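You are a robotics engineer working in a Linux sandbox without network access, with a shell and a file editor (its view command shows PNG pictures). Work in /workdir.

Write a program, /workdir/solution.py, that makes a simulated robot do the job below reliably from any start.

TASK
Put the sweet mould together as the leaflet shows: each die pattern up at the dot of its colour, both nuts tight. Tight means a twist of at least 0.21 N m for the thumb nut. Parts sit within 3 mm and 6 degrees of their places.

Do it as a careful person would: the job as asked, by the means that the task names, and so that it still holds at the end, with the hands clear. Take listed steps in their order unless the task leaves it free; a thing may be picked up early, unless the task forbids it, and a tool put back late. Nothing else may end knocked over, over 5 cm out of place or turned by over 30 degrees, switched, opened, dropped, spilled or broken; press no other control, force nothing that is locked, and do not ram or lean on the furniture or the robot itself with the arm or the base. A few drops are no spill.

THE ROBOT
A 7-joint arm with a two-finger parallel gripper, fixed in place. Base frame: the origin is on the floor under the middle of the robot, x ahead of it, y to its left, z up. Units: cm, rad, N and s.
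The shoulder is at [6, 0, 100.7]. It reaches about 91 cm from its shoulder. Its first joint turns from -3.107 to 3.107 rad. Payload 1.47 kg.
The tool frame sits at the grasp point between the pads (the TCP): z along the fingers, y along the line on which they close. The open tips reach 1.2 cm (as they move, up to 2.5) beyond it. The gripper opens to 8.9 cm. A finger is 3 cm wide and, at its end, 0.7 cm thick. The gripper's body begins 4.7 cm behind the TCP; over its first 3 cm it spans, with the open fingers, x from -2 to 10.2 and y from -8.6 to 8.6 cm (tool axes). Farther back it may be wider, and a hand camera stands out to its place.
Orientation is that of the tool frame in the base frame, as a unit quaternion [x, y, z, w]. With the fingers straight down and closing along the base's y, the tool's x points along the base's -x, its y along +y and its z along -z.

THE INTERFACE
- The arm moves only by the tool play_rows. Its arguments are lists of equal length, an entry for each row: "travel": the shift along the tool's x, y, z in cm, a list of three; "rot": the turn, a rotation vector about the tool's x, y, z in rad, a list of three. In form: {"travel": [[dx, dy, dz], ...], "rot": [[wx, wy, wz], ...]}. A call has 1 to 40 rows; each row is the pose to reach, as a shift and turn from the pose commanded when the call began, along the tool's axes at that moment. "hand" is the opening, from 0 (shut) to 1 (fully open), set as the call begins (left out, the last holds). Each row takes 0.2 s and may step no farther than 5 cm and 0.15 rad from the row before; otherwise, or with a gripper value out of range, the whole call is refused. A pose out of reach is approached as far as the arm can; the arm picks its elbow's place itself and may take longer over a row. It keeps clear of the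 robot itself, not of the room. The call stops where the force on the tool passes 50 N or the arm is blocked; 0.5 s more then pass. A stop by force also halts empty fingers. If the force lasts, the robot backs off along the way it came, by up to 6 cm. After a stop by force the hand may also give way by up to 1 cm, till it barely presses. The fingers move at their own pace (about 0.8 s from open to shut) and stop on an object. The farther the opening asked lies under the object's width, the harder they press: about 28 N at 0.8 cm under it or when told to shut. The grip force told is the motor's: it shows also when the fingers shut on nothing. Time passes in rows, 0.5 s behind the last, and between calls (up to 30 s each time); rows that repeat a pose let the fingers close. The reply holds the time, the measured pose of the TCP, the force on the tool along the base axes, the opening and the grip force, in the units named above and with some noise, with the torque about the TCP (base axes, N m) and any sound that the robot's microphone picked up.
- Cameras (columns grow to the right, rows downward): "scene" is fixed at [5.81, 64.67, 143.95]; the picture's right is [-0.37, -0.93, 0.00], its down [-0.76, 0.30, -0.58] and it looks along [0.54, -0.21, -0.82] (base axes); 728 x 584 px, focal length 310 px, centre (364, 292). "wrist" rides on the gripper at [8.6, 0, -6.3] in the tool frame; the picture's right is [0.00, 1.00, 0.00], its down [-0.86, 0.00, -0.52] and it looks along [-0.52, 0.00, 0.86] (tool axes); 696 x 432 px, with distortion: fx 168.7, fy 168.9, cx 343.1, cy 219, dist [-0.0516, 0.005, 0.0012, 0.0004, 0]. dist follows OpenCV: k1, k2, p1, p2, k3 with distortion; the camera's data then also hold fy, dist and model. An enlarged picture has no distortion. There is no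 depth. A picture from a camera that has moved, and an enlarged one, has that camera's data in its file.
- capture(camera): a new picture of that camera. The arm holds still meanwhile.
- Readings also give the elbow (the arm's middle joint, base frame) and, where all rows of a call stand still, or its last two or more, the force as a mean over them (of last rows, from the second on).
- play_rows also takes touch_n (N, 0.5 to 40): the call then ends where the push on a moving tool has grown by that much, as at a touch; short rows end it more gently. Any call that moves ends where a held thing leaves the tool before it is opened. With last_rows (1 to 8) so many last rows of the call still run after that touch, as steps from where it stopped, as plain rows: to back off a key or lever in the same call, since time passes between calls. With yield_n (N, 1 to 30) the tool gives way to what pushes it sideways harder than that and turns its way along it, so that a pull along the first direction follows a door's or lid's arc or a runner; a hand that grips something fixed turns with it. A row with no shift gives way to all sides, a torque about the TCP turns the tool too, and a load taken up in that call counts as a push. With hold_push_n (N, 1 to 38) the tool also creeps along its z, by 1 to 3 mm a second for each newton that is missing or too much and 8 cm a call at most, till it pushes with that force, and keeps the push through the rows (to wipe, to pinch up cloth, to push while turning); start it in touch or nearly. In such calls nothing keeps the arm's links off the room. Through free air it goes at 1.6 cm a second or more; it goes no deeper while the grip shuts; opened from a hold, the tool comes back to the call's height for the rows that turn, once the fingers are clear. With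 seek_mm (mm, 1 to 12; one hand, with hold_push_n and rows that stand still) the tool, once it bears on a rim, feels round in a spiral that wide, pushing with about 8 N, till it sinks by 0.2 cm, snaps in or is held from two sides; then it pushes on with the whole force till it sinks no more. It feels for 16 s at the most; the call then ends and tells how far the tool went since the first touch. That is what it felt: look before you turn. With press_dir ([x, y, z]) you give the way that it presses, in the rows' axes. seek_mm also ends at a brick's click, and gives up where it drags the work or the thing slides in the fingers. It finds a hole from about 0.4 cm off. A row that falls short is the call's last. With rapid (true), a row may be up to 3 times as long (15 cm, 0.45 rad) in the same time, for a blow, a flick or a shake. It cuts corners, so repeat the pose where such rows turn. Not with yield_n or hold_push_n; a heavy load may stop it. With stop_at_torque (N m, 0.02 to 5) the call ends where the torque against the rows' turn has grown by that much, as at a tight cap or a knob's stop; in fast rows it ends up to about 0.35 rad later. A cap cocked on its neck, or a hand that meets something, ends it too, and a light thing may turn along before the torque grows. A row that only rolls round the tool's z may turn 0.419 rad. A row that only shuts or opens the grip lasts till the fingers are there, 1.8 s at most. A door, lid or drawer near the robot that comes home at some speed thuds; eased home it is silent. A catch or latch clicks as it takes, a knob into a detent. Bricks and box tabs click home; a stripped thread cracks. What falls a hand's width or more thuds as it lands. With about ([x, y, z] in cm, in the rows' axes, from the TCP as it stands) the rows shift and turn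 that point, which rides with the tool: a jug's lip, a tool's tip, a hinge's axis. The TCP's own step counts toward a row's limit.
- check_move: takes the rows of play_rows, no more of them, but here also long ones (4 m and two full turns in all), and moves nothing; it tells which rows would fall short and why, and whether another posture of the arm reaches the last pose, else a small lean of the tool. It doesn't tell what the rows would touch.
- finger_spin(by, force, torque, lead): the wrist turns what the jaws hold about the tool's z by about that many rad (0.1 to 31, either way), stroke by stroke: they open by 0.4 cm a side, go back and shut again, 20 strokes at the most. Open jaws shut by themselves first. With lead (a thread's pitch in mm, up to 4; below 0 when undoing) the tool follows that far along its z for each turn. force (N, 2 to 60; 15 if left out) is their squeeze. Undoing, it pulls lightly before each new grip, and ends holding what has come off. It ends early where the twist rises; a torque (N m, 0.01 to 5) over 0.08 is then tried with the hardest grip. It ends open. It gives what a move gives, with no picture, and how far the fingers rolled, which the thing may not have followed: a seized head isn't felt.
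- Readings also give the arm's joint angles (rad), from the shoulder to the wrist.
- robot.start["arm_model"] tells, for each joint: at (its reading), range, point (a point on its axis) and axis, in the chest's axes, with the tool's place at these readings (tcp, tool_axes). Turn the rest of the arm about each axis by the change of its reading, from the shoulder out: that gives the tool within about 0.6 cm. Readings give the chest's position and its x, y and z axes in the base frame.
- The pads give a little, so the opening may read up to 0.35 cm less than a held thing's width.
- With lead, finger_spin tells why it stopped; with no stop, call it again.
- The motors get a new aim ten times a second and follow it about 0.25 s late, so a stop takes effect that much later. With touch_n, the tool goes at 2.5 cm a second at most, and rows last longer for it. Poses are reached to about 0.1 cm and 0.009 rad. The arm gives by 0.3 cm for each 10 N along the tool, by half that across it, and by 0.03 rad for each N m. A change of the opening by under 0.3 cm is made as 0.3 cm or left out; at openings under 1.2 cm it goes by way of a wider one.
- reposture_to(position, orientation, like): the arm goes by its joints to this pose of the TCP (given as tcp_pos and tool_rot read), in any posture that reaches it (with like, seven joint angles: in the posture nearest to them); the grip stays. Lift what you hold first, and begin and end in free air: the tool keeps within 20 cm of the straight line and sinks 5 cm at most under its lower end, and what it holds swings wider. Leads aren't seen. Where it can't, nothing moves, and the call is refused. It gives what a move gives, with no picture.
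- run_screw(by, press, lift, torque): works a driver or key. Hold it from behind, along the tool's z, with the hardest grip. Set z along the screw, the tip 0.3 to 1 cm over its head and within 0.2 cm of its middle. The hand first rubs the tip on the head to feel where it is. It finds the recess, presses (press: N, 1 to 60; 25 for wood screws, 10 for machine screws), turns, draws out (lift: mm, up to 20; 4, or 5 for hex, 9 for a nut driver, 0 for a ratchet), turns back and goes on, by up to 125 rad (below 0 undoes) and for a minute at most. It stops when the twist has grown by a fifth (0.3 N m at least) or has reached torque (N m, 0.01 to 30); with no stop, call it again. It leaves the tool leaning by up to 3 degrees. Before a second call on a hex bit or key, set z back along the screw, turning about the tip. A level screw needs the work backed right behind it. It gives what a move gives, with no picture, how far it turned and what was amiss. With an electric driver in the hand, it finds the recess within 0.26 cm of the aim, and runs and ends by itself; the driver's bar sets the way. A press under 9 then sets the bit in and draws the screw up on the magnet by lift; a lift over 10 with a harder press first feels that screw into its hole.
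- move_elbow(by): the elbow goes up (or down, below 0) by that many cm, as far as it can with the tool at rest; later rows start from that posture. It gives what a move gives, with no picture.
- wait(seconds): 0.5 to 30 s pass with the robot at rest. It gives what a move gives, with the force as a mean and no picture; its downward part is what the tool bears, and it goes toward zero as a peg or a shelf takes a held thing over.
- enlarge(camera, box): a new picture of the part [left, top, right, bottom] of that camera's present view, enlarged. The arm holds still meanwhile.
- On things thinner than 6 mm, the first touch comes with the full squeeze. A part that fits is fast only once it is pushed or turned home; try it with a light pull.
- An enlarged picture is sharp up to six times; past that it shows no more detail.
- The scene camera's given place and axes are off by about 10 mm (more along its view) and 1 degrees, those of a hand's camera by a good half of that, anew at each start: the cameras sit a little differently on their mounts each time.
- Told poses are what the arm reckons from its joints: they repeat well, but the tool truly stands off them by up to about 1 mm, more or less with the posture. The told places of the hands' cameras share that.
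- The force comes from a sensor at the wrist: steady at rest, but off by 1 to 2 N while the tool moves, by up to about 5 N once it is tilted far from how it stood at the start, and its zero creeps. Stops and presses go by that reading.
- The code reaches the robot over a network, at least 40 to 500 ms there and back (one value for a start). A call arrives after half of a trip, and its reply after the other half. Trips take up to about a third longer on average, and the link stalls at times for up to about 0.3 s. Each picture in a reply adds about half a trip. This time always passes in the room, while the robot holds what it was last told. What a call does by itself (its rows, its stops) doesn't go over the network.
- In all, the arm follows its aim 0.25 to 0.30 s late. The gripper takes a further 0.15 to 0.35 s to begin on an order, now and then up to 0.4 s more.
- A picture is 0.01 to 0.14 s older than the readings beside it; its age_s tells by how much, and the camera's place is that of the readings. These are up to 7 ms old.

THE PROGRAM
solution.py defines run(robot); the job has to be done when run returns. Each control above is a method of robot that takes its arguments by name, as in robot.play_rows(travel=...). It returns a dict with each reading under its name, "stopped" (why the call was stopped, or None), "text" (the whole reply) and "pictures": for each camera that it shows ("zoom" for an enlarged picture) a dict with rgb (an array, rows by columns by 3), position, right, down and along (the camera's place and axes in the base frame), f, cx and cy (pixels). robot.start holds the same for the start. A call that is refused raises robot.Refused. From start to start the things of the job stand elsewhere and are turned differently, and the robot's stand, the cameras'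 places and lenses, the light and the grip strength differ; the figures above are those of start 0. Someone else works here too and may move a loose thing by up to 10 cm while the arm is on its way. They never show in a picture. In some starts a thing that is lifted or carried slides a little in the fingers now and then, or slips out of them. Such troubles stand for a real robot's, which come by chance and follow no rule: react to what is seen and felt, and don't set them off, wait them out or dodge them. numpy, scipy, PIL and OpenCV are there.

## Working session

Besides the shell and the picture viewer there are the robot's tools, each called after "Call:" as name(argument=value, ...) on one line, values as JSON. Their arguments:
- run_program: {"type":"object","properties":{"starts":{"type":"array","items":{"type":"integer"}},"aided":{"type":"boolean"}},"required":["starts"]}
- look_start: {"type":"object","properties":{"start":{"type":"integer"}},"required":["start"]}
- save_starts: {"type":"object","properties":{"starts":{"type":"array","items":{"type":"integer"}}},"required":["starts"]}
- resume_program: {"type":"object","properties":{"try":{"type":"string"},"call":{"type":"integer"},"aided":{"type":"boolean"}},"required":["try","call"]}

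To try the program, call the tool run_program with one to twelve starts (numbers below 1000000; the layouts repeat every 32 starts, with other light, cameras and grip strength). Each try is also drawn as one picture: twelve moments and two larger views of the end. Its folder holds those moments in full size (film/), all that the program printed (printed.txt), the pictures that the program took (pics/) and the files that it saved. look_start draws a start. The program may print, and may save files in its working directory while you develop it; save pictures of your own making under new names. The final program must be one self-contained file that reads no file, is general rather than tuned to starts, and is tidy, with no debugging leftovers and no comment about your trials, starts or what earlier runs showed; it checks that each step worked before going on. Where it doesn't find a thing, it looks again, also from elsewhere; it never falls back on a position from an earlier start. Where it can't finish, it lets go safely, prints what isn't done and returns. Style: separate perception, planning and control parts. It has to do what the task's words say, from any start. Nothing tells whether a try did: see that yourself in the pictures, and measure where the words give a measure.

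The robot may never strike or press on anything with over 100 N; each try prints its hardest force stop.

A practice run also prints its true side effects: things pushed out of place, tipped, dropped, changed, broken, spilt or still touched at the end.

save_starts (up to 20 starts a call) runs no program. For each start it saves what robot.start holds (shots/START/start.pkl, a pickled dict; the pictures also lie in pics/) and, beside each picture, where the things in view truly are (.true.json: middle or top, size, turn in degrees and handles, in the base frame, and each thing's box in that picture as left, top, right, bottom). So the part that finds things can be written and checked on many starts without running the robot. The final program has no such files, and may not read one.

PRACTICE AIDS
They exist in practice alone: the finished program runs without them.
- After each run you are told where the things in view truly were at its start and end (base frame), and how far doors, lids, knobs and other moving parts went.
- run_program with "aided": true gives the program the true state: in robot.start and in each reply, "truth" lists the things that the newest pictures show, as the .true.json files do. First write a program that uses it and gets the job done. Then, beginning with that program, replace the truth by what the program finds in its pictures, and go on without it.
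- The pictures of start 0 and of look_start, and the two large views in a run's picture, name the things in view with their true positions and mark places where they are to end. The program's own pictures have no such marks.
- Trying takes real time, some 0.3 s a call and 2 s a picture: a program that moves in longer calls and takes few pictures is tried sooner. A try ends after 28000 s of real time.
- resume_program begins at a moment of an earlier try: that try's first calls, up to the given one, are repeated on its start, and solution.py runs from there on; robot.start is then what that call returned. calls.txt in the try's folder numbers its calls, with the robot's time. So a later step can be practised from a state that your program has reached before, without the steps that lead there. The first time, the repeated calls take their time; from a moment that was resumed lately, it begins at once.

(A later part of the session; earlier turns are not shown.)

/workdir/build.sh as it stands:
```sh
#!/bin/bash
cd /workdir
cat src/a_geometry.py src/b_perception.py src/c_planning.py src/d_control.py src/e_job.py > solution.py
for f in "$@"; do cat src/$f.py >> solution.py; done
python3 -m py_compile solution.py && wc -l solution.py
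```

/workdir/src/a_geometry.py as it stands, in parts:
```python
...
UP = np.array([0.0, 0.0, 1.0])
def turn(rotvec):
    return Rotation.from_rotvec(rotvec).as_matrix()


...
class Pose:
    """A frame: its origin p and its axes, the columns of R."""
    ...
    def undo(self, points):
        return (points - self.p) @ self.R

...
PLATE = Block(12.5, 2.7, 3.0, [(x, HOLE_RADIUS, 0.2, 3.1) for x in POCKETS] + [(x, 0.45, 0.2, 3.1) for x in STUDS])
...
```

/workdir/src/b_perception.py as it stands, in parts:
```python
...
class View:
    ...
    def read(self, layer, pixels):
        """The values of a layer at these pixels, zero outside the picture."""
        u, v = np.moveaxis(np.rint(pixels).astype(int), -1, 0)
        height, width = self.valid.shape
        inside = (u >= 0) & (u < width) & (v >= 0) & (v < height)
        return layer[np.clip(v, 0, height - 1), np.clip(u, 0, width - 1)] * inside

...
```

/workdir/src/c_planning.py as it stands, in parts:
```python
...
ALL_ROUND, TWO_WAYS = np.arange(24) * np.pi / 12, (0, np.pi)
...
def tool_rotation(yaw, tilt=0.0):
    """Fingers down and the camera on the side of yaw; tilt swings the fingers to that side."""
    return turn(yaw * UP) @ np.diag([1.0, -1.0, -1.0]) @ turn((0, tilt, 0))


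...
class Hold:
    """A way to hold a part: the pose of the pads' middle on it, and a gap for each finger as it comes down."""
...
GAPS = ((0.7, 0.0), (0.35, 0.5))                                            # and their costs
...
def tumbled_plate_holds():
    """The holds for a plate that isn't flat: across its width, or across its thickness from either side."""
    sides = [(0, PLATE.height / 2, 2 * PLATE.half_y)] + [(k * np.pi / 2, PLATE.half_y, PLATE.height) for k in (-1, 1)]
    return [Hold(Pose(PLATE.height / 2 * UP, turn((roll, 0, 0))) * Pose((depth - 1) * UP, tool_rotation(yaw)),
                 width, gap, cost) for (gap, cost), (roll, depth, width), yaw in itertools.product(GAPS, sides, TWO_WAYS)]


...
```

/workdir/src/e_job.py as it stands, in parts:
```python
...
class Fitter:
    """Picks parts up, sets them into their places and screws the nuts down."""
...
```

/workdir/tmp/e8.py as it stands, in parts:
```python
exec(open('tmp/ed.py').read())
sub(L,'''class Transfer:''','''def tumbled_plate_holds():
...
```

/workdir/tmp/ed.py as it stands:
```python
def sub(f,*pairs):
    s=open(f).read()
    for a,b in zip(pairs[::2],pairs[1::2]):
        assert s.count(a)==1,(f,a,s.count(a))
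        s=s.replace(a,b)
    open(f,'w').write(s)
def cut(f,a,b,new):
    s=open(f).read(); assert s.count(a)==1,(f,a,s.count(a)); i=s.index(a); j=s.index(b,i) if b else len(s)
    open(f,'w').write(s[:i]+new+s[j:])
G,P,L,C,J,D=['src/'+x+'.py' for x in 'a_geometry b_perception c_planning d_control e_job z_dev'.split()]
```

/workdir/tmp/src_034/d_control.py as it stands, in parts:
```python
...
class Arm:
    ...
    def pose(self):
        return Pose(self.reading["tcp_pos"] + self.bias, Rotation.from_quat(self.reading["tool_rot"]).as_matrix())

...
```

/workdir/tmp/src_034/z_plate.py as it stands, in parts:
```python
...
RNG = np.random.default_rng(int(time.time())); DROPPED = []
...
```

```bash
cd /workdir && cat src/z_plate.py src/z_drop.py; cat tmp/sm.sh tmp/dr.sh; cat src/d_control.py
```

```text
# ---- dev only: drops the plate on purpose ----
RNG = np.random.default_rng(int(time.time())); DROPPED = []
_carry = Mover.carry_over
class Quit(Exception): pass
def carry_over(self, goal, load):
    if load.shape is PLATE and 'seat' in callers() and not DROPPED:
        DROPPED.append(1)
        route = [self.arm.aim] + self.route_to(goal, 0, load); w = self.planner.world
        rel = self.arm.aim.inverse() * load.pose
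        fine = [q for a, b in zip(route, route[1:]) for q in line(a, b, .3)]
        k = RNG.integers(len(fine) // 3, len(fine) - 1)
        self.arm.follow(fine[1:k:3] + [fine[k]], 1.6)
        log('DROP', w.base.pose.undo((self.arm.pose * rel).p), 'goal', w.base.pose.undo((goal * rel).p))
        load.pose = self.arm.pose * rel
        self.arm.play([self.arm.aim] * 3, self.arm.width + 0.6); self.arm.rise(4); self.arm.set_opening(0)
        if QUIT:
            self.go_over(self.planner.station(self.planner.azimuth(w.base.middle), 40), 0)
            DBG['cam'].look_at(w.base.skin, 12); cv2.imwrite('dropped.jpg', DBG['cam'].look_at(w.base.skin, 10).image[:, :, ::-1])
            for t in DBG['truth']:
                if 'plate' in t['name']: print('PLATE', w.base.pose.undo(np.array(t['centre'])), 'tilt', t['tilt'], 'dropped at', w.base.pose.undo(load.pose.p))
            raise Quit
        raise Mishap('dropped on purpose')
    _carry(self, goal, load)
Mover.carry_over = carry_over
_ci = Camera.__init__
def ci(self, *a): _ci(self, *a); DBG['cam'] = self
Camera.__init__ = ci
_run2 = run
def run(robot):
    with suppress(Quit): _run2(robot)
QUIT = True
# ---- dev only: drops parts on purpose ----
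RNG = np.random.default_rng(int(time.time())); DROPPED = {}
_carry = Mover.carry_over
def carry_over(self, goal, load):
    key = (load.kind, len(self.planner.world.fitted))
    if load.shape in DROP_SHAPES and 'seat' in callers() and DROPPED.get(key, 0) < 1:
        DROPPED[key] = DROPPED.get(key, 0) + 1
        route = self.route_to(goal, 0, load); w = self.planner.world
        rel = self.arm.aim.inverse() * load.pose
        fine = [q for a, b in zip(route, route[1:]) for q in line(a, b, .3)]
        near = [k for k, q in enumerate(fine) if np.isfinite(lift_needed(q * rel, load.shape.boxes * (.8, .8, 1), w.base.skin))]
        k = RNG.integers(near[0], len(fine) - 1)
        self.arm.follow(route[:1], 1.0); self.arm.follow(fine[:k:5] + [fine[k]], 1.6)
        log('DROP', ALLN[load.shape], w.base.pose.undo((self.arm.pose * rel).p), 'goal', w.base.pose.undo((goal * rel).p))
        self.arm.play([self.arm.aim] * 3, self.arm.width + 1.2); self.arm.rise(4); self.arm.set_opening(0)
        raise Mishap('dropped on purpose')
    _carry(self, goal, load)
Mover.carry_over = carry_over
DROP_SHAPES = (NUT, PUSHER)
#!/bin/bash
# summary of a run number
for d in /workdir/runs/$1_start*; do echo "== $(basename $d) $(tail -1 $d/log.txt | cut -c1-60) g=$(grep "'set_opening', 'pick'" $d/log.txt | head -1 | sed 's/.* g //' | cut -d' ' -f1)"; grep -E "NO |MISHAP|Traceback|Error|left the|\['.*\]$" $d/log.txt | grep -v "\[\]$" | cut -c1-${2:-150} | head -${3:-14}; done
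#!/bin/bash
for d in /workdir/runs/$1_start*; do echo == $(basename $d) $(tail -1 $d/log.txt); grep -E "DROP|identify d|righting cpu|^(install|screw_down) MISHAP|SHORT|Error" $d/log.txt | sed -E 's/identify (d[0-9]+)_identify cpu [0-9.]+ guess \[[^]]*\]/\1/; s/-> \[[^]]*\]/->/; s/the arm was stopped: stopped in row [0-9]+: //; s/; the commanded.*//; s/ +/ /g' | cut -c1-${2:-140}; done


# =============================================================================
# Control
# =============================================================================

TILES = [(x, y, x + 0.375, y + 0.375) for x in (0.15, 0.47) for y in (0.12, 0.41)]     # shares of the picture


def line(start, end, step, turn_step=0.14):
    """Poses after start up to end, no more than a step apart."""
    shift, rotvec = end.p - start.p, Rotation.from_matrix(end.R @ start.R.T).as_rotvec()
    count = int(max(np.linalg.norm(shift) / step, np.linalg.norm(rotvec) / turn_step)) + 1
    return [start.moved(s * shift, s * rotvec) for s in np.arange(1, count + 1) / count]


class Arm:
    """Moves the tool. Its poses are kept in line with the camera's, which is what bias is for."""

    def __init__(self, robot):
        self.robot, self.reading, self.bias = robot, robot.start, np.zeros(3)
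        self.aim = self.pose

    @property
    def pose(self):
        return Pose(self.reading["tcp_pos"] + self.bias, Rotation.from_quat(self.reading["tool_rot"]).as_matrix())

    @property
    def width(self):
        return max(0.0, self.reading["width"])

    def shift_bias(self, shift):
        self.bias, self.aim = self.bias + shift, self.aim.moved(shift)

    def play(self, poses, opening=None, **options):
        """One call of rows; tells why it was stopped, if it was."""
        rows = [self.aim.inverse() * pose for pose in poses]
        turns = [Rotation.from_matrix(row.R).as_rotvec().tolist() for row in rows]
        if opening is not None:
            options["hand"] = min(1.0, opening / FULL_OPENING)
        self.reading = self.robot.play_rows(travel=[row.p.tolist() for row in rows], rot=turns, **options)
        self.aim = self.pose if self.reading["stopped"] else poses[-1]
        return self.reading["stopped"]

    def follow(self, poses, step=4.0, opening=None):
        """Goes through the poses and comes to rest, so that a picture can be taken."""
        poses = [self.aim, *poses]
        rows = [row for start, end in zip(poses, poses[1:]) for row in line(start, end, step, 0.145)] + 3 * poses[-1:]
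        for calls in np.array_split(np.array(rows), len(rows) // 21 + 1):
            if stop := self.play(calls, opening):
                raise Mishap(f"the arm was stopped: {stop}")
        self.check_arrival()

    def check_arrival(self):
        if np.linalg.norm(self.pose.p - self.aim.p) > 0.8:
            self.aim = self.pose
            raise Mishap("the arm didn't get where it was sent")

    def settle(self, target):
        """Goes to a pose close by, and makes up for the last tenths of a millimetre."""
        self.follow([target], 1.5)
        for _ in range(3):
            error = self.pose.p - target.p
            if np.linalg.norm(error[:2]) < 0.06:
                break
            self.follow([self.aim.moved(-0.6 * error * (1, 1, 0))])

    def reposture(self, target, joints):
        """Goes to a pose by the joints, ending with them as near to these as may be."""
        position, orientation = (target.p - self.bias).tolist(), Rotation.from_matrix(target.R).as_quat().tolist()
        self.reading = self.robot.reposture_to(position=position, orientation=orientation, like=joints)
        self.aim = self.pose

    def rise(self, height):
        """Rises into free air, and takes the pose there for the aim: work in touch may have shifted that."""
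        rows = line(self.aim, self.aim.moved(height * UP), 2.0)
        if stop := self.play(rows + 3 * rows[-1:]):
            raise Mishap(f"the arm was stopped: {stop}")
        self.aim = self.pose

    def feel_down(self, depth, force, step):
        """Sinks by up to depth; tells why it stopped, if it did."""
        rows = line(self.aim, self.aim.moved(-depth * UP), max(step, depth / 38))
        return self.play(rows + rows[-1:], touch_n=force)

    def feel_round(self, force):
        """Presses down and circles till what is held sinks into its hole."""
        self.play(20 * [self.aim], hold_push_n=force, seek_mm=3)
        self.aim = self.pose

    def set_opening(self, opening):
        self.play([self.aim], opening)

    def roll(self, angle, step, sink=0.0, **options):
        """Turns the tool clockwise, as seen from above, and sinks as it does."""
        shares = np.linspace(0, 1, int(abs(angle) / step) + 2)[1:]
        return self.play([self.aim.moved(-s * sink * UP, -s * angle * UP) for s in shares], **options)

    def torque(self, readings=1):
        """The twist on the tool about the vertical, as a mean."""
        values = [self.reading["wrist_torque"][2]]
        for _ in range(readings - 1):
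            self.play([self.aim])
            values.append(self.reading["wrist_torque"][2])
        return np.mean(values)


def told_pose(picture):
    axes = np.column_stack([picture["right"], picture["down"], picture["along"]])
    return Pose(picture["position"], Rotation.from_matrix(axes).as_matrix())


class Camera:
    """The camera on the hand. It is told to sit at on_tool, and truly sits at on_tool * mount."""

    def __init__(self, robot, arm):
        self.robot, self.arm, self.data = robot, arm, robot.start["pictures"]["wrist"]
        self.size = np.array(self.data["rgb"].shape[1::-1])
        self.on_tool, self.mount = arm.pose.inverse() * told_pose(self.data), ORIGIN
        self.sightings = []

    def enlarged(self, box):
        picture = self.robot.enlarge(camera="wrist", box=[int(side) for side in box])["pictures"]["zoom"]
        told = told_pose(picture)
        self.sightings.append((self.arm.pose.R, told.p - self.arm.reading["tcp_pos"]))
        self.arm.shift_bias(told.p - self.arm.pose.apply(self.on_tool.p))
        return View(picture["rgb"], told, self.mount, picture["f"], (picture["cx"] - 0.5, picture["cy"] - 0.5),
                    self.arm.pose, self.arm.width)

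    def tiles(self):
        return [self.enlarged(np.tile(self.size, 2) * tile) for tile in TILES]

    def look_at(self, points, margin):
        """A view that takes in these points and a margin round them."""
        data = self.data
        local = (self.arm.pose * self.on_tool * self.mount).undo(points)
        depth = np.maximum(local[:, 2:], 2.0)
        flat = np.clip(np.vstack([(local[:, :2] + side * margin) / depth for side in (-1, 1)]), -2, 2)
        square = (flat ** 2).sum(1, keepdims=True)
        flat *= 1 + data["dist"][0] * square + data["dist"][1] * square ** 2
        pixels = flat * (data["f"], data["fy"]) + (data["cx"], data["cy"])
        middle, half = (pixels.max(0) + pixels.min(0)) / 2, np.maximum(np.ptp(pixels, axis=0) / 2, self.size / 12)
        return self.enlarged([*np.clip(middle - half, 0, self.size - 20), *np.clip(middle + half, 20, self.size)])

    def adopt(self, mount):
        """Takes over a calibration, and parts the camera's told place on the tool from the readings' bias."""
        rows = np.vstack([np.hstack([rotation, np.eye(3)]) for rotation, _ in self.sightings])
        place = np.linalg.lstsq(rows, np.hstack([offset for _, offset in self.sightings]), rcond=None)[0][:3]
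        self.on_tool, self.mount = Pose(place, self.on_tool.R), mount
```

```bash
cd /workdir && cat > tmp/e1.py <<'EOF'
exec(open('tmp/ed.py').read())
sub(L, '''    return [Hold(Pose(PLATE.height / 2 * UP, turn((roll, 0, 0))) * Pose((depth - 1) * UP, tool_rotation(yaw)),
                 width, gap, cost) for (gap, cost), (roll, depth, width), yaw in itertools.product(GAPS, sides, TWO_WAYS)]''',
'''    return [Hold(Pose(PLATE.height / 2 * UP, turn((roll, 0, 0))) * Pose((depth - 1) * UP, tool_rotation(yaw)),
                 width, gap, cost)
            for (gap, cost), (roll, depth, width), yaw in itertools.product(GAPS, sides, TWO_WAYS)]''')
EOF
python3 tmp/e1.py; ./build.sh z_dev; cat src/z_dev.py | head -150
```

```text
1925 solution.py


# ---- dev only ----
import inspect, time, pickle, traceback
np.set_printoptions(precision=3, suppress=True, linewidth=200)
LOG = open('log.txt', 'w')
def log(*a): print(*a, file=LOG, flush=True)
ALLN = {DIE: 'die', PLATE: 'plate', NUT: 'thumb nut', PUSHER: 'pusher', BASE: 'base', LEAFLET: 'leaflet'}
DBG = dict(n=0, truth=None, arm=None, views=[])
def callers(): return [f.function for f in inspect.stack(0)[2:8]]
def overlay(view, things, others=()):
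    im = np.clip(view.image[:, :, ::-1] * 1.2, 0, 255).astype(np.uint8)
    for t in things:
        for u in view.project(visible_edges(t, view, others)[0]):
            if np.abs(u).max() < 5000: cv2.circle(im, (int(round(u[0] * 8)), int(round(u[1] * 8))), 8, (255, 0, 0), -1, cv2.LINE_AA, 3)
    return im
def truth_of(thing):
    T = [t for t in DBG['truth'] or [] if ALLN[thing.shape].split()[-1] in t['name']]
    if not T: return ''
    t = min(T, key=lambda t: np.linalg.norm(thing.middle - t['centre']))
    return 'truth-err %s tilt %s' % (np.round(thing.middle - t['centre'], 2), t['tilt'])
_is_there = is_there
def is_there(thing, view, others=()):
    ok = _is_there(thing, view, others); c = callers()
    if not any(x.startswith('find_') for x in c):
        tag = [x for x in c if x[0] != '<' and x not in ('locate', 'locate_in_hand', 'wrapped')][0]
        if (tag != 'refresh' or not ok) and 'locate_in_hand' not in c:
            DBG['n'] += 1; name = 'd%03d_%s_%s.jpg' % (DBG['n'], tag, ALLN[thing.shape].split()[-1])
            cv2.imwrite(name, overlay(view, [thing], others))
            log('  see', name, 'OK' if ok else 'NO', '%.2f' % thing.score, thing.middle, 'lean %.3f' % thing.pose.lean, truth_of(thing))
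    return ok
_play = Arm.play
def play(self, poses, opening=None, **options):
    stop = _play(self, poses, opening, **options); r = self.reading
    snd = [l for l in r['text'].split('\n') if 'sound' in l or 'hear' in l]
    if stop or options or snd or opening is not None and len(poses) == 1:
        log('  play', [x for x in callers() if x != 'wrapped'][:2], 't', r['t'], self.pose.p, 'F', r['ft_force'], 'Tz', r['wrist_torque'][2], 'w', r['width'], 'g', r['finger_force'], 'q7', r['joint angles'][6], (stop or '')[:70], snd)
    return stop
Arm.play = play
def traced(cls, name, after=None):
    f = getattr(cls, name)
    def wrapped(self, *a, **k):
        t0 = time.process_time(); log(name, 't', DBG['arm'].reading['t'], *[ALLN[x.shape] + str(x.middle) for x in a if isinstance(x, Thing)])
        try: r = f(self, *a, **k)
        except Mishap as e: log(name, 'MISHAP', e); raise
        if after: log(' ', name, 'cpu %.1f' % (time.process_time() - t0), after(self, r, *a))
        return r
    setattr(cls, name, wrapped)
traced(Scout, 'find_base', lambda s, r: (s.world.base.pose.p, s.world.base.score))
traced(Scout, 'measure_base', lambda s, r: (r, s.world.base.pose.p, s.world.base.pose.yaw, s.camera.mount.p, Rotation.from_matrix(s.camera.mount.R).as_rotvec(), s.camera.on_tool.p, s.world.leaflet and (s.world.leaflet.pose.p, s.world.leaflet.score)))
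traced(Scout, 'survey', lambda s, r: ' '.join('%s%s:%.2f' % (p.colour or ALLN[p.shape], np.round(p.middle[:2], 1), p.score) for p in s.world.loose))
traced(Planner, 'transfer', lambda s, r, part, *a: r and 'w %.1f open %.1f twists %.2f %.2f reach %.1f' % (r.hold.width, r.hold.opening, s.twist(part.pose * r.grasp), s.twist(r.goal * r.grasp), s.reach_left(part.pose * r.grasp)))
traced(Planner, 'stroke_range', lambda s, r, *a: r)
traced(Fitter, 'pick', lambda s, r, *a: s.in_hand.p)
traced(Fitter, 'line_up', lambda s, r, goal: (s.in_hand.p, s.held.pose.p - goal.p))
_settle = Arm.settle
def settle(self, target):
    errs = []; f = Arm.follow
    def g(s, *a, **k): f(s, *a, **k); errs.append('%.2f' % np.linalg.norm((s.pose.p - target.p)[:2]))
    Arm.follow = g
    try: _settle(self, target)
    finally: Arm.follow = f
    log('  settle', *errs)
Arm.settle = settle
_lih = locate_in_hand
def locate_in_hand(part, view, others):
    tool = view.tool; before = tool.inverse() * part.pose; ok = _lih(part, view, others); after = tool.inverse() * part.pose
    _is_there(part, view, others); DBG['n'] += 1; name = 'd%03d_inhand.jpg' % DBG['n']; cv2.imwrite(name, overlay(view, [part], others))
    log('  see', name, 'OK' if ok else 'NO', '%.2f' % part.score, part.middle, 'lean %.3f' % part.pose.lean, truth_of(part))
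    log('  inhand change', after.p - before.p, Rotation.from_matrix(after.R @ before.R.T).as_rotvec())
    return ok
traced(Fitter, 'tighten', lambda s, r, *a: r); traced(Planner, 'route', lambda s, r, st, tw, goal, op, load=None: load and 'n %d top %.1f bow %.1f' % (len(r), max(p.p[2] for p in r) - st.p[2], np.linalg.norm((r[len(r) // 2].p - (st.p + goal.p) / 2)[:2])))
traced(Fitter, 'set_down'); traced(Fitter, 'install'); traced(Fitter, 'screw_down'); traced(Fitter, 'let_go')
_init = Arm.__init__
def init(self, robot): _init(self, robot); DBG['arm'] = self
Arm.__init__ = init
class Spy:
    def __init__(s, r): s.r = r
    def __getattr__(s, k):
        a = getattr(s.r, k)
        if k != 'enlarge': return a
        def f(**kw):
            r = a(**kw); DBG['truth'] = r.get('truth'); return r
        return f
_run = run
def run(robot):
    try: _run(Spy(robot))
    except Exception: log(traceback.format_exc()); raise
    log('end t', DBG['arm'].reading['t'], 'cpu', time.process_time())
traced(Planner, 'righting', lambda s, r, part: r and 'lean %.2f -> %.2f at %s w %.1f open %.1f toollean %.2f %.2f twists %.2f %.2f' % (part.pose.lean, r.goal.lean, r.goal.p, r.hold.width, r.hold.opening, np.pi - (part.pose * r.grasp).lean, np.pi - (r.goal * r.grasp).lean, s.twist(part.pose * r.grasp), s.twist(r.goal * r.grasp)))
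traced(Fitter, 'turn_up')
_follow = Arm.follow
def follow(self, poses, *a, **k):
    try: _follow(self, poses, *a, **k)
    except Mishap as e:
        if "didn't get" in str(e): log('  SHORT', self.pose.p, poses[-1].p, self.reading['joint angles'], self.reading['text'].split('\n')[-2:])
        raise
Arm.follow = follow
def dump(tag, obj):
    DBG['n'] += 1; name = 'd%03d_%s' % (DBG['n'], tag); pickle.dump(obj, open(name + '.pkl', 'wb')); return name
def V(v): return dict(image=np.uint8(np.clip(v.image + .5, 0, 255)), told=(v.told.p, v.told.R), mount=(v.mount.p, v.mount.R), focal=v.focal, centre=v.centre, tool=(v.tool.p, v.tool.R), opening=v.opening, valid=v.valid)
def TH(t): return (ALLN[t.shape], t.pose.p, t.pose.R, t.colour)
_changed = changed_spots
def changed_spots(top, before, table_z):
    r = _changed(top, before, table_z); name = dump('changes', dict(top=V(top), before=V(before), z=table_z, truth=DBG['truth']))
    im = np.uint8(top.image[:, :, ::-1]).copy()
    for k, u in enumerate(top.project(r)): cv2.putText(im, str(k), (int(u[0]), int(u[1])), 0, .7, (255, 0, 0), 2)
    cv2.imwrite(name + '.jpg', im); log('  changes', name, *np.round(r[:5, :2], 1))
    return r
_fs = find_stray
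def find_stray(*a):
    r = _fs(*a); log('   stray', r.middle, '%.2f' % r.score); return r
_bf = best_fit
def best_fit(*a):
    r = _bf(*a); DBG['score'] = r.score; return r
_identify = identify
def identify(guess, views, others, table_z):
    name = dump('identify', dict(guess=TH(guess), views=[V(v) for v in views], others=[TH(o) for o in others], z=table_z, truth=DBG['truth']))
    t0 = time.process_time(); r = _identify(guess, views, others, table_z)
    log('  identify', name, 'cpu %.1f' % (time.process_time() - t0), 'guess', guess.middle, '%.2f lean %.0f' % (guess.score, np.degrees(guess.pose.lean)), '->', r and '%s %.2f lean %.0f %s' % (r.middle, DBG['score'], np.degrees(r.pose.lean), truth_of(r)) or 'NO %.2f ' % DBG['score'] + truth_of(guess))
    ims = [overlay(v, [r or guess], others) for v in views[1:]]
    cv2.imwrite(name + '.jpg', np.hstack([cv2.resize(i, (int(i.shape[1] * 300 / i.shape[0]), 300)) for i in ims]))
    return r
_relief = relief
def relief(die, view):
    r = _relief(die, view)
    if r[1] > .3: log('    relief lean %.0f: %.2f facing %.2f' % (np.degrees(die.pose.lean), *r))
    return r
_rep = Arm.reposture
def reposture(self, *a):
    q = self.reading['joint angles']; p = self.pose.p; _rep(self, *a); log('UNWIND', p, q, '->', self.reading['joint angles'], self.reading['stopped'])
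Arm.reposture = reposture
JL = open('joints.txt', 'w')
_play2 = Arm.play
def play(self, poses, opening=None, **options):
    stop = _play2(self, poses, opening, **options); r = self.reading; p = self.pose; d = p.p - (6, 0, 0); az = heading(d); q = r['joint angles']
    print('%6.1f %-26s az %5.2f r %4.1f z %5.1f tw %5.2f lean %4.2f | q1-az %5.2f q2 %5.2f q3 %5.2f q4 %5.2f q5 %5.2f q6 %5.2f q7 %5.2f elbow %s' % (r['t'], '/'.join([x for x in callers() if x not in ('wrapped', 'follow', 'play', 'g')][:2]), az, np.hypot(*d[:2]), p.p[2], wrap(p.yaw - az), np.pi - p.lean, q[0] - az, *q[1:], r['elbow']), file=JL, flush=True)
    return stop
Arm.play = play
traced(Planner, 'relocation', lambda s, r, part: r and 'to %s w %.1f open %.1f toollean %.2f twists %.2f %.2f climb %.1f' % (r.goal.p, r.hold.width, r.hold.opening, np.pi - (part.pose * r.grasp).lean, s.twist(part.pose * r.grasp), s.twist(r.goal * r.grasp), s.climb(part.pose * r.grasp, r.hold.boxes)))
traced(Planner, 'laying_down', lambda s, r, part: r and 'lean %.2f -> %.2f at %s w %.1f open %.1f toollean %.2f %.2f twists %.2f %.2f' % (part.pose.lean, r.goal.lean, s.world.base.pose.undo(r.goal.p), r.hold.width, r.hold.opening, np.pi - (part.pose * r.grasp).lean, np.pi - (r.goal * r.grasp).lean, s.twist(part.pose * r.grasp), s.twist(r.goal * r.grasp)))
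_ftp = find_tumbled_plate
def find_tumbled_plate(views, base, others):
    name = dump('plate', dict(views=[V(v) for v in views], others=[TH(o) for o in others], truth=DBG['truth']))
    r = _ftp(views, base, others); log('  tumbled plate', name, '%.2f' % DBG['score'], r and (base.pose.undo(r.middle), np.degrees(r.pose.lean), truth_of(r)))
    if r: cv2.imwrite(name + '.jpg', overlay(views[0], [Thing(TUMBLED_PLATE, r.pose)], others)[260:860, 260:860])
    return r
```

Call:
run_program(starts=[198,204], aided=true)

```text
start 198: the program ran to its end; ended at 915 s after 555 calls; force stops 0; side effects: none; picture: runs/035_start198/film.png
truly, at the start (base frame, cm): pink die middle [36.6, 40.3, 75.4], turned 139.0 degrees; green die middle [41.9, 14.9, 75.4], turned -99.0 degrees; yellow die middle [47.4, 30.7, 75.4], turned 104.0 degrees; mould plate middle [62.1, 14.6, 75.5], turned 91.0 degrees; wooden pusher middle [57.7, -19.3, 76.8], turned 117.0 degrees; wooden pusher middle [49.7, -8.5, 76.8], turned 63.0 degrees; wooden pusher middle [39.9, -15.6, 76.8], turned -108.0 degrees; thumb nut middle [38.3, -6.1, 74.9], turned -111.0 degrees; thumb nut middle [40.0, -28.9, 74.9], turned 55.0 degrees
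truly, at the end (base frame, cm): mould plate middle [51.2, 11.5, 78.3], turned 90.0 degrees; wooden pusher middle [51.2, 6.0, 81.1], turned 147.0 degrees; wooden pusher middle [51.2, 17.1, 81.1], turned 93.0 degrees; wooden pusher middle [51.2, 11.6, 81.1], turned -63.0 degrees; thumb nut middle [51.2, 22.0, 80.7], turned -95.0 degrees; thumb nut middle [51.2, 1.0, 80.7], turned 85.0 degrees; mould leaflet middle [79.4, 9.0, 87.3], turned -92.0 degrees
fitting the green die: it isn't where it was
Done: the mould is put together.

start 204: the program ran to its end; ended at 1689 s after 831 calls; force stops 0; side effects: none; picture: runs/035_start204/film.png
truly, at the start (base frame, cm): pink die middle [47.8, 54.6, 75.4], turned 158.0 degrees; green die middle [60.2, 46.9, 75.4], turned 136.0 degrees; yellow die middle [61.9, 36.8, 75.4], turned -32.0 degrees; mould plate middle [48.2, 12.3, 75.5], turned 104.0 degrees; wooden pusher middle [65.2, -17.8, 76.8], turned 69.0 degrees; wooden pusher middle [49.1, -10.5, 76.8], turned -34.0 degrees; wooden pusher middle [72.7, 18.3, 76.8], turned -148.0 degrees; thumb nut middle [59.3, -3.0, 74.9], turned -33.0 degrees; thumb nut middle [56.5, -15.5, 74.9], turned 114.0 degrees
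truly, at the end (base frame, cm): mould plate middle [61.2, 16.5, 78.3], turned 90.0 degrees; wooden pusher middle [61.2, 11.1, 81.1], turned 99.0 degrees; wooden pusher middle [61.2, 16.5, 81.1], turned -4.0 degrees; wooden pusher middle [61.2, 22.1, 81.1], turned -137.0 degrees; thumb nut middle [61.2, 27.0, 80.7], turned -21.0 degrees; thumb nut middle [61.2, 6.0, 80.7], turned 88.0 degrees
putting on thumb nut 2: the arm was stopped: stopped in row 10: the held thing left the tool; the commanded pose is now the measured one
putting on thumb nut 2: the arm was stopped: stopped in row 11: the held thing left the tool; the commanded pose is now the measured one
Done: the mould is put together.
```

```bash
cd /workdir; bash tmp/sm.sh 035 170 30; grep -nE "tumbled|laying|turn_up|survey cpu" runs/035_start204/log.txt | cut -c1-220
```

```text
== 035_start198 end t 915.4 cpu 115.19633335 g=
  see d015_finds_die.jpg NO 0.09 [40.754 13.481 75.4  ] lean 0.000 truth-err [ 7.45 -5.62 -0.  ] tilt 0
pick MISHAP it isn't where it was
install MISHAP it isn't where it was
== 035_start204 end t 1688.9 cpu 310.848564279 g=
install MISHAP the arm was stopped: stopped in row 10: the held thing left the tool; the commanded pose is now the measured one
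install MISHAP the arm was stopped: stopped in row 11: the held thing left the tool; the commanded pose is now the measured one
  identify d053_identify cpu 16.1 guess [61.109  5.967 81.438] 0.00 lean 0 -> NO -0.10 truth-err [2.61 4.77 5.94] tilt 90
  identify d056_identify cpu 11.4 guess [61.109  5.967 81.438] 0.00 lean 0 -> NO -0.13 truth-err [ 2.61 10.67  5.94] tilt 90
  identify d059_identify cpu 11.2 guess [61.109  5.967 81.438] 0.00 lean 0 -> NO -0.09 truth-err [12.41  4.07  5.94] tilt 90
34:  survey cpu 7.2 thumb nut[59.2 -3. ]:0.98 plate[48.1 12.3]:0.93 yellow[61.8 36.7]:0.91 thumb nut[ 56.4 -15.5]:0.90 green[60.2 46.9]:0.88 pink[47.8 54.6]:0.86 pusher[ 49.  -10.5]:0.76 pusher[ 65.1 -17.8]:0.76 pusher[7
311:  survey cpu 3.7 thumb nut[61.2 -7.3]:0.94 pusher[ 49.  -10.5]:0.78 pusher[ 65.1 -17.8]:0.76 pusher[72.7 18.3]:0.72
360:  survey cpu 14.2 pusher[ 49.  -10.5]:0.75 pusher[ 65.1 -17.9]:0.75 pusher[72.7 18.2]:0.74
383:turn_up t 843.2 thumb nut[58.4    1.137 75.468]
410:  survey cpu 12.9 pusher[ 65.1 -17.8]:0.76 pusher[ 49.  -10.5]:0.74 pusher[72.7 18.2]:0.74
432:turn_up t 1009.9 thumb nut[58.426 -4.766 75.468]
459:  survey cpu 11.5 pusher[ 65.1 -17.9]:0.76 pusher[72.7 18.2]:0.76 pusher[ 49.  -10.5]:0.75
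482:turn_up t 1163.5 thumb nut[48.616  1.874 75.468]
499:  survey cpu 3.4 thumb nut[48.8  6. ]:0.95 pusher[ 65.1 -17.9]:0.77 pusher[ 49.  -10.5]:0.73 pusher[72.6 18.3]:0.70
```

View /workdir/runs/035_start204/film.png

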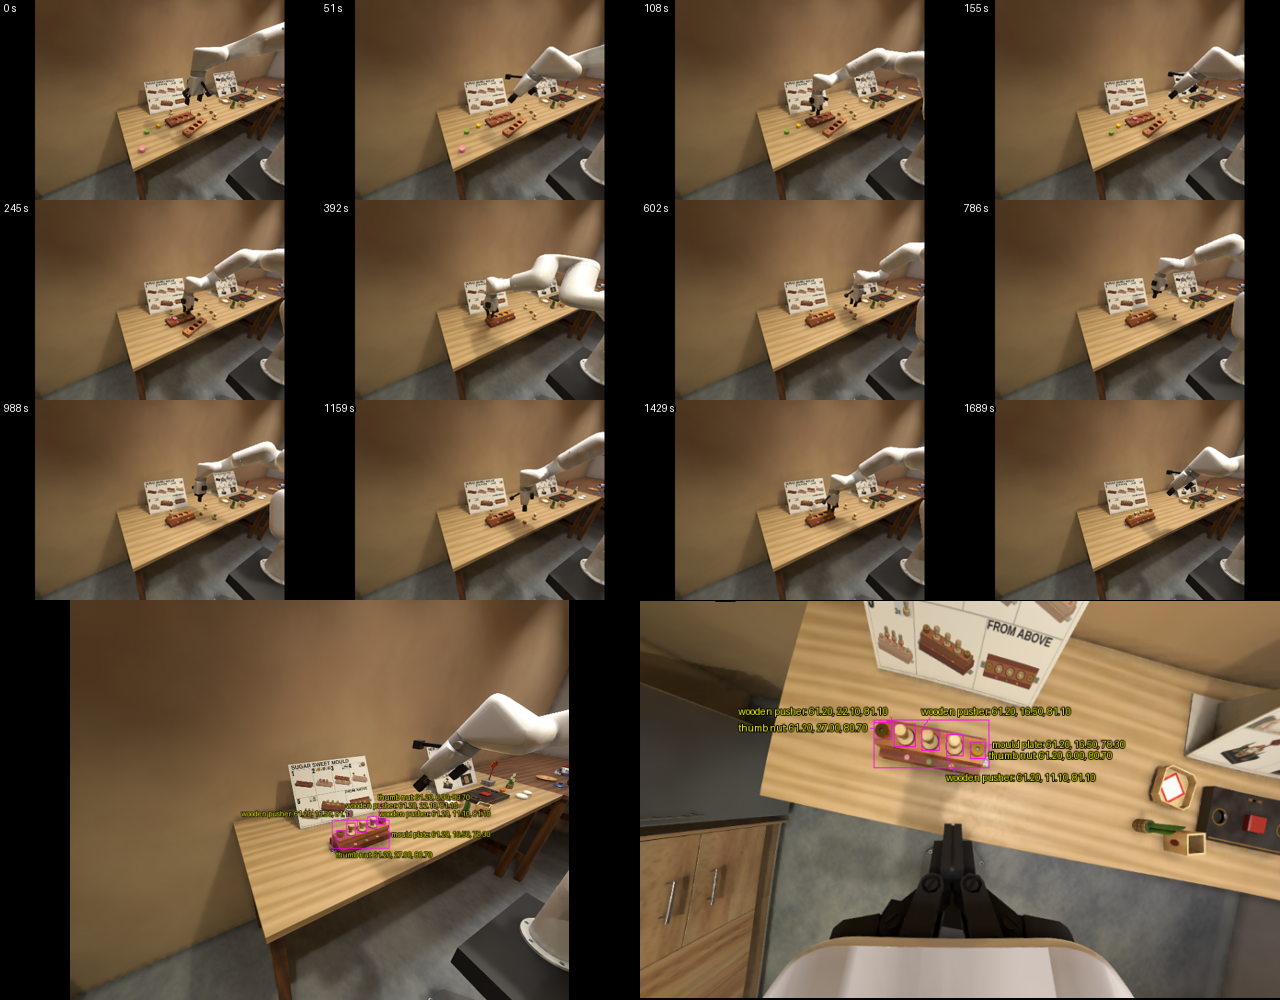

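```bash
cd /workdir && sed -n 355,505p runs/035_start204/log.txt | grep -vE "^route|settle" | cut -c1-230
```

```text
  route cpu 0.0 None
  route cpu 0.1 None
  route cpu 0.0 None
  survey cpu 14.2 pusher[ 49.  -10.5]:0.75 pusher[ 65.1 -17.9]:0.75 pusher[72.7 18.2]:0.74
  changes d052_changes [61.7 -7.8] [59.   1.1] [38.4 54.4] [64.5 30.9] [64.6  9.5]
  route cpu 0.1 None
  route cpu 0.1 None
  route cpu 0.1 None
  identify d053_identify cpu 16.1 guess [61.109  5.967 81.438] 0.00 lean 0 -> NO -0.10 truth-err [2.61 4.77 5.94] tilt 90
   stray [59.459 -3.148 79.601] 0.19
   stray [56.85   2.697 79.642] 0.51
  route cpu 0.2 None
  route cpu 0.1 None
  route cpu 0.1 None
UNWIND [ 49.733   3.977 111.933] [-1.651, 0.368, 2.075, 1.749, -0.471, 1.595, -1.429] -> [0.045, -0.112, 0.042, 1.724, 0.007, 1.532, -1.791] None
  route cpu 0.1 None
  identify d054_identify cpu 17.9 guess [56.85   2.697 79.642] 0.51 lean 21 -> [58.4    1.137 75.468] 0.57 lean 90 truth-err [-0.1  -0.06 -0.03] tilt 90
righting t 843.2 thumb nut[58.4    1.137 75.468]
  righting cpu 6.3 lean 1.57 -> 1.57 at [58.457 -5.645 75.468] w 3.0 open 4.3 toollean 0.00 0.00 twists 1.43 1.82
turn_up t 843.2 thumb nut[58.4    1.137 75.468]
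  route cpu 0.1 None
  play ['play', 'feel_down'] t 876.6 [58.553  1.623 77.082] F [-0.4, 0.8, 0.1] Tz -0.02 w 4.36 g 0.1 q7 -1.426  []
  play ['play', 'set_opening'] t 878.2 [58.523  1.613 77.112] F [0.1, 1.0, 0.1] Tz -0.01 w 2.92 g 28.4 q7 -1.431  []
  route cpu 6.2 n 5 top 6.5 bow 0.0
  play ['play', 'feel_down'] t 893.1 [58.353 -4.267 77.122] F [-0.5, 0.8, 0.7] Tz -0.03 w 2.92 g 28.1 q7 -1.806 stopped in row 11: the force on the tool changed by as much as was ask []
  play ['play', 'set_opening'] t 894.5 [58.343 -4.267 77.122] F [-0.4, 0.9, 0.3] Tz -0.02 w 4.36 g 0.1 q7 -1.806  []
  route cpu 0.1 None
survey t 903.5
  route cpu 0.0 None
  route cpu 0.0 None
  route cpu 0.0 None
  route cpu 0.0 None
  route cpu 0.0 None
  route cpu 0.0 None
  route cpu 0.0 None
  survey cpu 12.9 pusher[ 65.1 -17.8]:0.76 pusher[ 49.  -10.5]:0.74 pusher[72.7 18.2]:0.74
  changes d055_changes [61.5 -7.7] [59.4 -5.6] [64.4  9.3] [64.6 30.6] [88.3 10.8]
  route cpu 0.1 None
  route cpu 0.1 None
  route cpu 0.1 None
  identify d056_identify cpu 11.4 guess [61.109  5.967 81.438] 0.00 lean 0 -> NO -0.13 truth-err [ 2.61 10.67  5.94] tilt 90
   stray [58.458 -4.798 75.251] 0.64
  route cpu 0.1 None
  route cpu 0.1 None
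  route cpu 0.1 None
UNWIND [ 49.844  -2.459 112.016] [-1.817, 0.353, 2.084, 1.747, -0.456, 1.592, -1.447] -> [-0.068, -0.115, 0.014, 1.728, 0.0, 1.525, -1.796] None
  route cpu 0.1 None
  identify d057_identify cpu 13.3 guess [58.458 -4.798 75.251] 0.64 lean 87 -> [58.426 -4.766 75.468] 0.67 lean 90 truth-err [-0.07 -0.07 -0.03] tilt 90
righting t 1009.9 thumb nut[58.426 -4.766 75.468]
  righting cpu 3.1 lean 1.57 -> 1.57 at [48.852  0.99  75.468] w 3.0 open 4.3 toollean 0.00 0.00 twists 1.83 1.83
turn_up t 1009.9 thumb nut[58.426 -4.766 75.468]
  route cpu 0.0 None
  play ['play', 'feel_down'] t 1035.1 [58.333 -4.454 77.112] F [-0.1, 0.8, 0.1] Tz -0.02 w 4.36 g 0.0 q7 -1.799  []
  play ['play', 'set_opening'] t 1037.3 [58.333 -4.444 77.122] F [-0.2, 0.6, 0.3] Tz -0.02 w 2.92 g 28.3 q7 -1.799  []
  route cpu 2.7 n 9 top 1.5 bow 0.0
  play ['play', 'feel_down'] t 1047.9 [48.503  2.206 77.112] F [-0.5, 1.1, 0.4] Tz -0.03 w 2.92 g 27.8 q7 -1.778 stopped in row 11: the force on the tool changed by as much as was ask []
  play ['play', 'set_opening'] t 1049.3 [48.503  2.206 77.112] F [-0.2, 0.9, 0.1] Tz -0.03 w 4.36 g 0.2 q7 -1.778  []
  route cpu 0.1 None
survey t 1058.3
  route cpu 0.0 None
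  route cpu 0.0 None
  route cpu 0.0 None
  route cpu 0.0 None
  route cpu 0.0 None
  route cpu 0.0 None
  route cpu 0.0 None
  survey cpu 11.5 pusher[ 65.1 -17.9]:0.76 pusher[72.7 18.2]:0.76 pusher[ 49.  -10.5]:0.75
  changes d058_changes [61.7 -7.9] [48.7  1.5] [37.7 54.3] [23.2 56.1] [28.9 56.2]
  route cpu 0.1 None
  route cpu 0.1 None
  route cpu 0.1 None
UNWIND [ 49.522   6.22  111.949] [-1.546, 0.293, 1.979, 1.689, -0.401, 1.634, -1.126] -> [0.138, -0.11, 0.005, 1.723, -0.002, 1.531, -1.424] None
  route cpu 0.1 None
  identify d059_identify cpu 11.2 guess [61.109  5.967 81.438] 0.00 lean 0 -> NO -0.09 truth-err [12.41  4.07  5.94] tilt 90
   stray [59.419 -4.792 79.518] 0.17
   stray [48.402  2.405 75.36 ] 0.59
  route cpu 0.1 None
  route cpu 0.1 None
  route cpu 0.1 None
  identify d060_identify cpu 13.3 guess [48.402  2.405 75.36 ] 0.59 lean 19 -> [48.616  1.874 75.468] 0.64 lean 90 truth-err [-0.08 -0.03 -0.03] tilt 90
righting t 1163.5 thumb nut[48.616  1.874 75.468]
  righting cpu 4.0 lean 1.57 -> 0.20 at [48.823  5.851 74.167] w 3.0 open 4.3 toollean 0.45 0.92 twists 1.79 1.07
turn_up t 1163.5 thumb nut[48.616  1.874 75.468]
  route cpu 0.0 None
  play ['play', 'feel_down'] t 1195.5 [48.03   3.626 77.164] F [0.0, 0.5, -0.1] Tz -0.05 w 4.36 g 0.0 q7 -0.942  []
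  play ['play', 'set_opening'] t 1197.8 [48.03   3.626 77.164] F [0.0, 0.5, -0.1] Tz -0.03 w 2.92 g 28.0 q7 -0.942  []
  route cpu 5.1 n 29 top 3.0 bow 0.0
  play ['play', 'feel_down'] t 1215.7 [48.48   4.946 77.254] F [-0.6, 0.8, 0.0] Tz -0.15 w 2.92 g 27.9 q7 -2.669 stopped in row 12: the force on the tool changed by as much as was ask []
  play ['play', 'set_opening'] t 1217.1 [48.48   4.956 77.254] F [-0.4, 1.3, -0.4] Tz -0.16 w 4.36 g 0.0 q7 -2.669  []
  route cpu 0.1 None
survey t 1225.1
  route cpu 0.0 None
  route cpu 0.1 None
  survey cpu 3.4 thumb nut[48.8  6. ]:0.95 pusher[ 65.1 -17.9]:0.77 pusher[ 49.  -10.5]:0.73 pusher[72.6 18.3]:0.70
  route cpu 0.1 None
UNWIND [ 49.741   4.102 112.06 ] [-1.227, -0.286, 1.047, 1.728, 0.393, 1.588, 1.372] -> [0.063, -0.112, 0.028, 1.726, 0.007, 1.529, 1.663] None
  route cpu 0.1 None
```

```bash
cd /workdir && cat > tmp/e2.py <<'EOF'
s=open('src/z_plate.py').read()
s=s.replace("QUIT = True","QUIT = False")
s=s.replace("        k = RNG.integers(len(fine) // 3, len(fine) - 1)\n","""        ys = np.array([w.base.pose.undo((q * rel).p)[1] for q in fine])
        k = int(np.argmin(abs(abs(ys) - RNG.uniform(5.4, 6.4)) + 100 * (np.array([q.p[2] for q in fine]) < max(q.p[2] for q in fine) - .3)))
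""")
s+='''
_install = Fitter.install
def install(self, wanted):
    r = _install(self, wanted)
    if wanted.shape is PLATE: print('plate fitted'); raise Quit
    return r
Fitter.install = install
'''
open('src/z_plate.py','w').write(s)
EOF
python3 tmp/e2.py; ./build.sh z_dev z_plate
```

```text
1964 solution.py
```

Call:
run_program(starts=[236,225,227,229,231,234], aided=true)

```text
start 236: the program ran to its end; ended at 370 s after 200 calls; force stops 0; side effects: none; picture: runs/036_start236/film.png
truly, at the start (base frame, cm): pink die middle [47.8, 54.6, 75.4], turned 158.0 degrees; green die middle [60.2, 46.9, 75.4], turned 136.0 degrees; yellow die middle [61.9, 36.8, 75.4], turned -32.0 degrees; mould plate middle [48.2, 12.3, 75.5], turned 104.0 degrees; wooden pusher middle [65.2, -17.8, 76.8], turned 69.0 degrees; wooden pusher middle [49.1, -10.5, 76.8], turned -34.0 degrees; wooden pusher middle [72.7, 18.3, 76.8], turned -148.0 degrees; thumb nut middle [59.3, -3.0, 74.9], turned -33.0 degrees; thumb nut middle [56.5, -15.5, 74.9], turned 114.0 degrees
truly, at the end (base frame, cm): 
fitting the pink die: it isn't where it was
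fitting the plate: dropped on purpose
plate fitted

start 225: the program ran to its end; ended at 293 s after 166 calls; force stops 0; side effects: none; picture: runs/036_start225/film.png
truly, at the start (base frame, cm): pink die middle [3.6, 56.7, 75.4], turned 26.0 degrees; green die middle [17.8, 47.9, 75.4], turned 139.0 degrees; yellow die middle [19.1, 56.8, 75.4], turned -150.0 degrees; mould plate middle [29.9, 31.6, 75.5], turned -49.0 degrees; wooden pusher middle [43.0, 49.0, 76.8], turned 16.0 degrees; wooden pusher middle [60.2, 27.7, 76.8], turned 120.0 degrees; wooden pusher middle [49.8, 11.8, 76.8], turned 123.0 degrees; thumb nut middle [41.5, 19.5, 74.9], turned -1.0 degrees; thumb nut middle [55.0, 30.8, 74.9], turned 52.0 degrees
truly, at the end (base frame, cm): pink die middle [34.8, 44.7, 77.0], turned -4.0 degrees; green die middle [38.7, 40.8, 77.0], turned 109.0 degrees; yellow die middle [42.6, 37.0, 77.0], turned -180.0 degrees; mould plate middle [38.7, 40.8, 78.3], turned -45.0 degrees; wooden pusher middle [43.0, 49.0, 76.8], turned 16.0 degrees; wooden pusher middle [60.2, 27.7, 76.8], turned 120.0 degrees; wooden pusher middle [49.8, 11.8, 76.8], turned 123.0 degrees; thumb nut middle [41.5, 19.5, 74.9], turned -1.0 degrees; thumb nut middle [55.0, 30.8, 74.9], turned 52.0 degrees; mould leaflet middle [57.9, 59.8, 87.3], turned -45.0 degrees
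fitting the plate: dropped on purpose
plate fitted

start 227: the program ran to its end; ended at 336 s after 203 calls; force stops 0; side effects: none; picture: runs/036_start227/film.png
truly, at the start (base frame, cm): pink die middle [4.3, 61.2, 75.4], turned 90.0 degrees; green die middle [10.2, 57.4, 75.4], turned -159.0 degrees; yellow die middle [20.7, 73.9, 75.4], turned -4.0 degrees; mould plate middle [16.2, 41.2, 75.5], turned -43.0 degrees; wooden pusher middle [35.2, 58.9, 76.8], turned 28.0 degrees; wooden pusher middle [46.6, 45.5, 76.8], turned 118.0 degrees; wooden pusher middle [45.5, 28.6, 76.8], turned -130.0 degrees; thumb nut middle [30.8, 30.1, 74.9], turned 42.0 degrees; thumb nut middle [33.7, 24.4, 74.9], turned 161.0 degrees
truly, at the end (base frame, cm): pink die middle [24.2, 55.3, 77.0], turned 59.0 degrees; green die middle [28.1, 51.4, 77.0], turned 170.0 degrees; yellow die middle [32.0, 47.5, 77.0], turned -19.0 degrees; mould plate middle [28.1, 51.4, 78.3], turned -45.0 degrees; wooden pusher middle [35.2, 58.9, 76.8], turned 28.0 degrees; wooden pusher middle [46.6, 45.5, 76.8], turned 118.0 degrees; wooden pusher middle [45.5, 28.6, 76.8], turned -130.0 degrees; mould leaflet middle [50.9, 66.1, 87.3], turned -49.0 degrees
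fitting the plate: dropped on purpose
plate fitted

start 229: the program ran to its end; ended at 313 s after 170 calls; force stops 0; side effects: none; picture: runs/036_start229/film.png
truly, at the start (base frame, cm): pink die middle [7.5, 64.7, 75.4], turned -77.0 degrees; green die middle [16.8, 51.6, 75.4], turned 155.0 degrees; yellow die middle [20.3, 60.1, 75.4], turned 96.0 degrees; mould plate middle [32.5, 35.4, 75.5], turned -21.0 degrees; wooden pusher middle [40.8, 20.6, 76.8], turned 129.0 degrees; wooden pusher middle [66.9, 27.4, 76.8], turned -161.0 degrees; wooden pusher middle [54.7, 40.4, 76.8], turned 74.0 degrees; thumb nut middle [47.8, 23.2, 74.9], turned -138.0 degrees; thumb nut middle [55.2, 15.4, 74.9], turned -173.0 degrees
truly, at the end (base frame, cm): pink die middle [34.8, 51.8, 77.0], turned -106.0 degrees; green die middle [38.7, 47.9, 77.0], turned 125.0 degrees; yellow die middle [42.6, 44.0, 77.0], turned 67.0 degrees; mould plate middle [38.7, 47.9, 78.3], turned -45.0 degrees; wooden pusher middle [40.8, 20.6, 76.8], turned 129.0 degrees; wooden pusher middle [66.9, 27.4, 76.8], turned -161.0 degrees; wooden pusher middle [54.7, 40.4, 76.8], turned 74.0 degrees; thumb nut middle [47.8, 23.2, 74.9], turned -138.0 degrees; thumb nut middle [55.2, 15.4, 74.9], turned -173.0 degrees; mould leaflet middle [56.2, 65.6, 87.3], turned -36.0 degrees
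fitting the plate: dropped on purpose
plate fitted

start 231: the program ran to its end; ended at 335 s after 186 calls; force stops 0; side effects: none; picture: runs/036_start231/film.png
truly, at the start (base frame, cm): pink die middle [12.2, 44.9, 75.4], turned -89.0 degrees; green die middle [26.2, 54.3, 75.4], turned 60.0 degrees; yellow die middle [29.3, 62.7, 75.4], turned -66.0 degrees; mould plate middle [27.9, 30.5, 75.5], turned -41.0 degrees; wooden pusher middle [44.0, 19.6, 76.8], turned 29.0 degrees; wooden pusher middle [73.8, 17.8, 76.8], turned 83.0 degrees; wooden pusher middle [59.8, 23.1, 76.8], turned 78.0 degrees; thumb nut middle [48.9, 11.6, 74.9], turned -114.0 degrees; thumb nut middle [52.6, 19.0, 74.9], turned 60.0 degrees
truly, at the end (base frame, cm): pink die middle [38.3, 41.2, 77.0], turned -120.0 degrees; green die middle [42.3, 37.3, 77.0], turned 46.0 degrees; yellow die middle [46.1, 33.3, 77.0], turned -96.0 degrees; mould plate middle [42.2, 37.3, 78.3], turned -45.0 degrees; wooden pusher middle [44.0, 19.6, 76.8], turned 29.0 degrees; wooden pusher middle [73.8, 17.8, 76.8], turned 83.0 degrees; wooden pusher middle [59.8, 23.1, 76.8], turned 78.0 degrees; thumb nut middle [48.9, 11.6, 74.9], turned -114.0 degrees; thumb nut middle [52.6, 19.0, 74.9], turned 60.0 degrees; mould leaflet middle [65.2, 50.8, 87.3], turned -41.0 degrees
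fitting the plate: dropped on purpose
plate fitted

start 234: the program ran to its end; ended at 449 s after 245 calls; force stops 0; side effects: none; picture: runs/036_start234/film.png
truly, at the start (base frame, cm): pink die middle [12.0, 65.9, 75.4], turned 109.0 degrees; green die middle [13.4, 56.5, 75.4], turned 158.0 degrees; yellow die middle [24.2, 64.6, 75.4], turned -88.0 degrees; mould plate middle [29.2, 32.6, 75.5], turned -47.0 degrees; wooden pusher middle [50.6, 25.9, 76.8], turned 177.0 degrees; wooden pusher middle [51.9, 41.3, 76.8], turned 92.0 degrees; wooden pusher middle [59.4, 14.7, 76.8], turned -42.0 degrees; thumb nut middle [40.9, 16.0, 74.9], turned 5.0 degrees; thumb nut middle [57.0, 6.3, 74.9], turned 17.0 degrees; bamboo posy middle [71.2, -3.0, 79.1], turned 10.0 degrees
truly, at the end (base frame, cm): 
fitting the pink die: the arm was stopped: stopped in row 6: the held thing left the tool; the commanded pose is now the measured one
fitting the yellow die: it isn't where it was
fitting the plate: dropped on purpose
plate fitted
```

```bash
cd /workdir; for d in runs/036_start*; do echo == $d; grep -E "DROP|tumbled|laying|turn_up|MISHAP" $d/log.txt | cut -c1-220; done
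```

```text
== runs/036_start225
DROP [ 0.141 -5.714  8.446] goal [0.025 0.016 2.795]
install MISHAP dropped on purpose
== runs/036_start227
DROP [-0.441 -5.85   8.402] goal [0.017 0.011 2.8  ]
install MISHAP dropped on purpose
== runs/036_start229
DROP [-2.708 -6.122  8.693] goal [-0.015 -0.036  2.83 ]
install MISHAP dropped on purpose
== runs/036_start231
DROP [-1.909 -5.5    8.413] goal [0.064 0.028 2.834]
install MISHAP dropped on purpose
== runs/036_start234
install MISHAP the arm was stopped: stopped in row 6: the held thing left the tool; the commanded pose is now the measured one
pick MISHAP it isn't where it was
install MISHAP it isn't where it was
DROP [ 1.871 -5.607  8.691] goal [ 0.048 -0.04   2.843]
install MISHAP dropped on purpose
== runs/036_start236
pick MISHAP it isn't where it was
install MISHAP it isn't where it was
DROP [ 1.954 -6.113  8.682] goal [ 0.002 -0.079  2.799]
install MISHAP dropped on purpose
```

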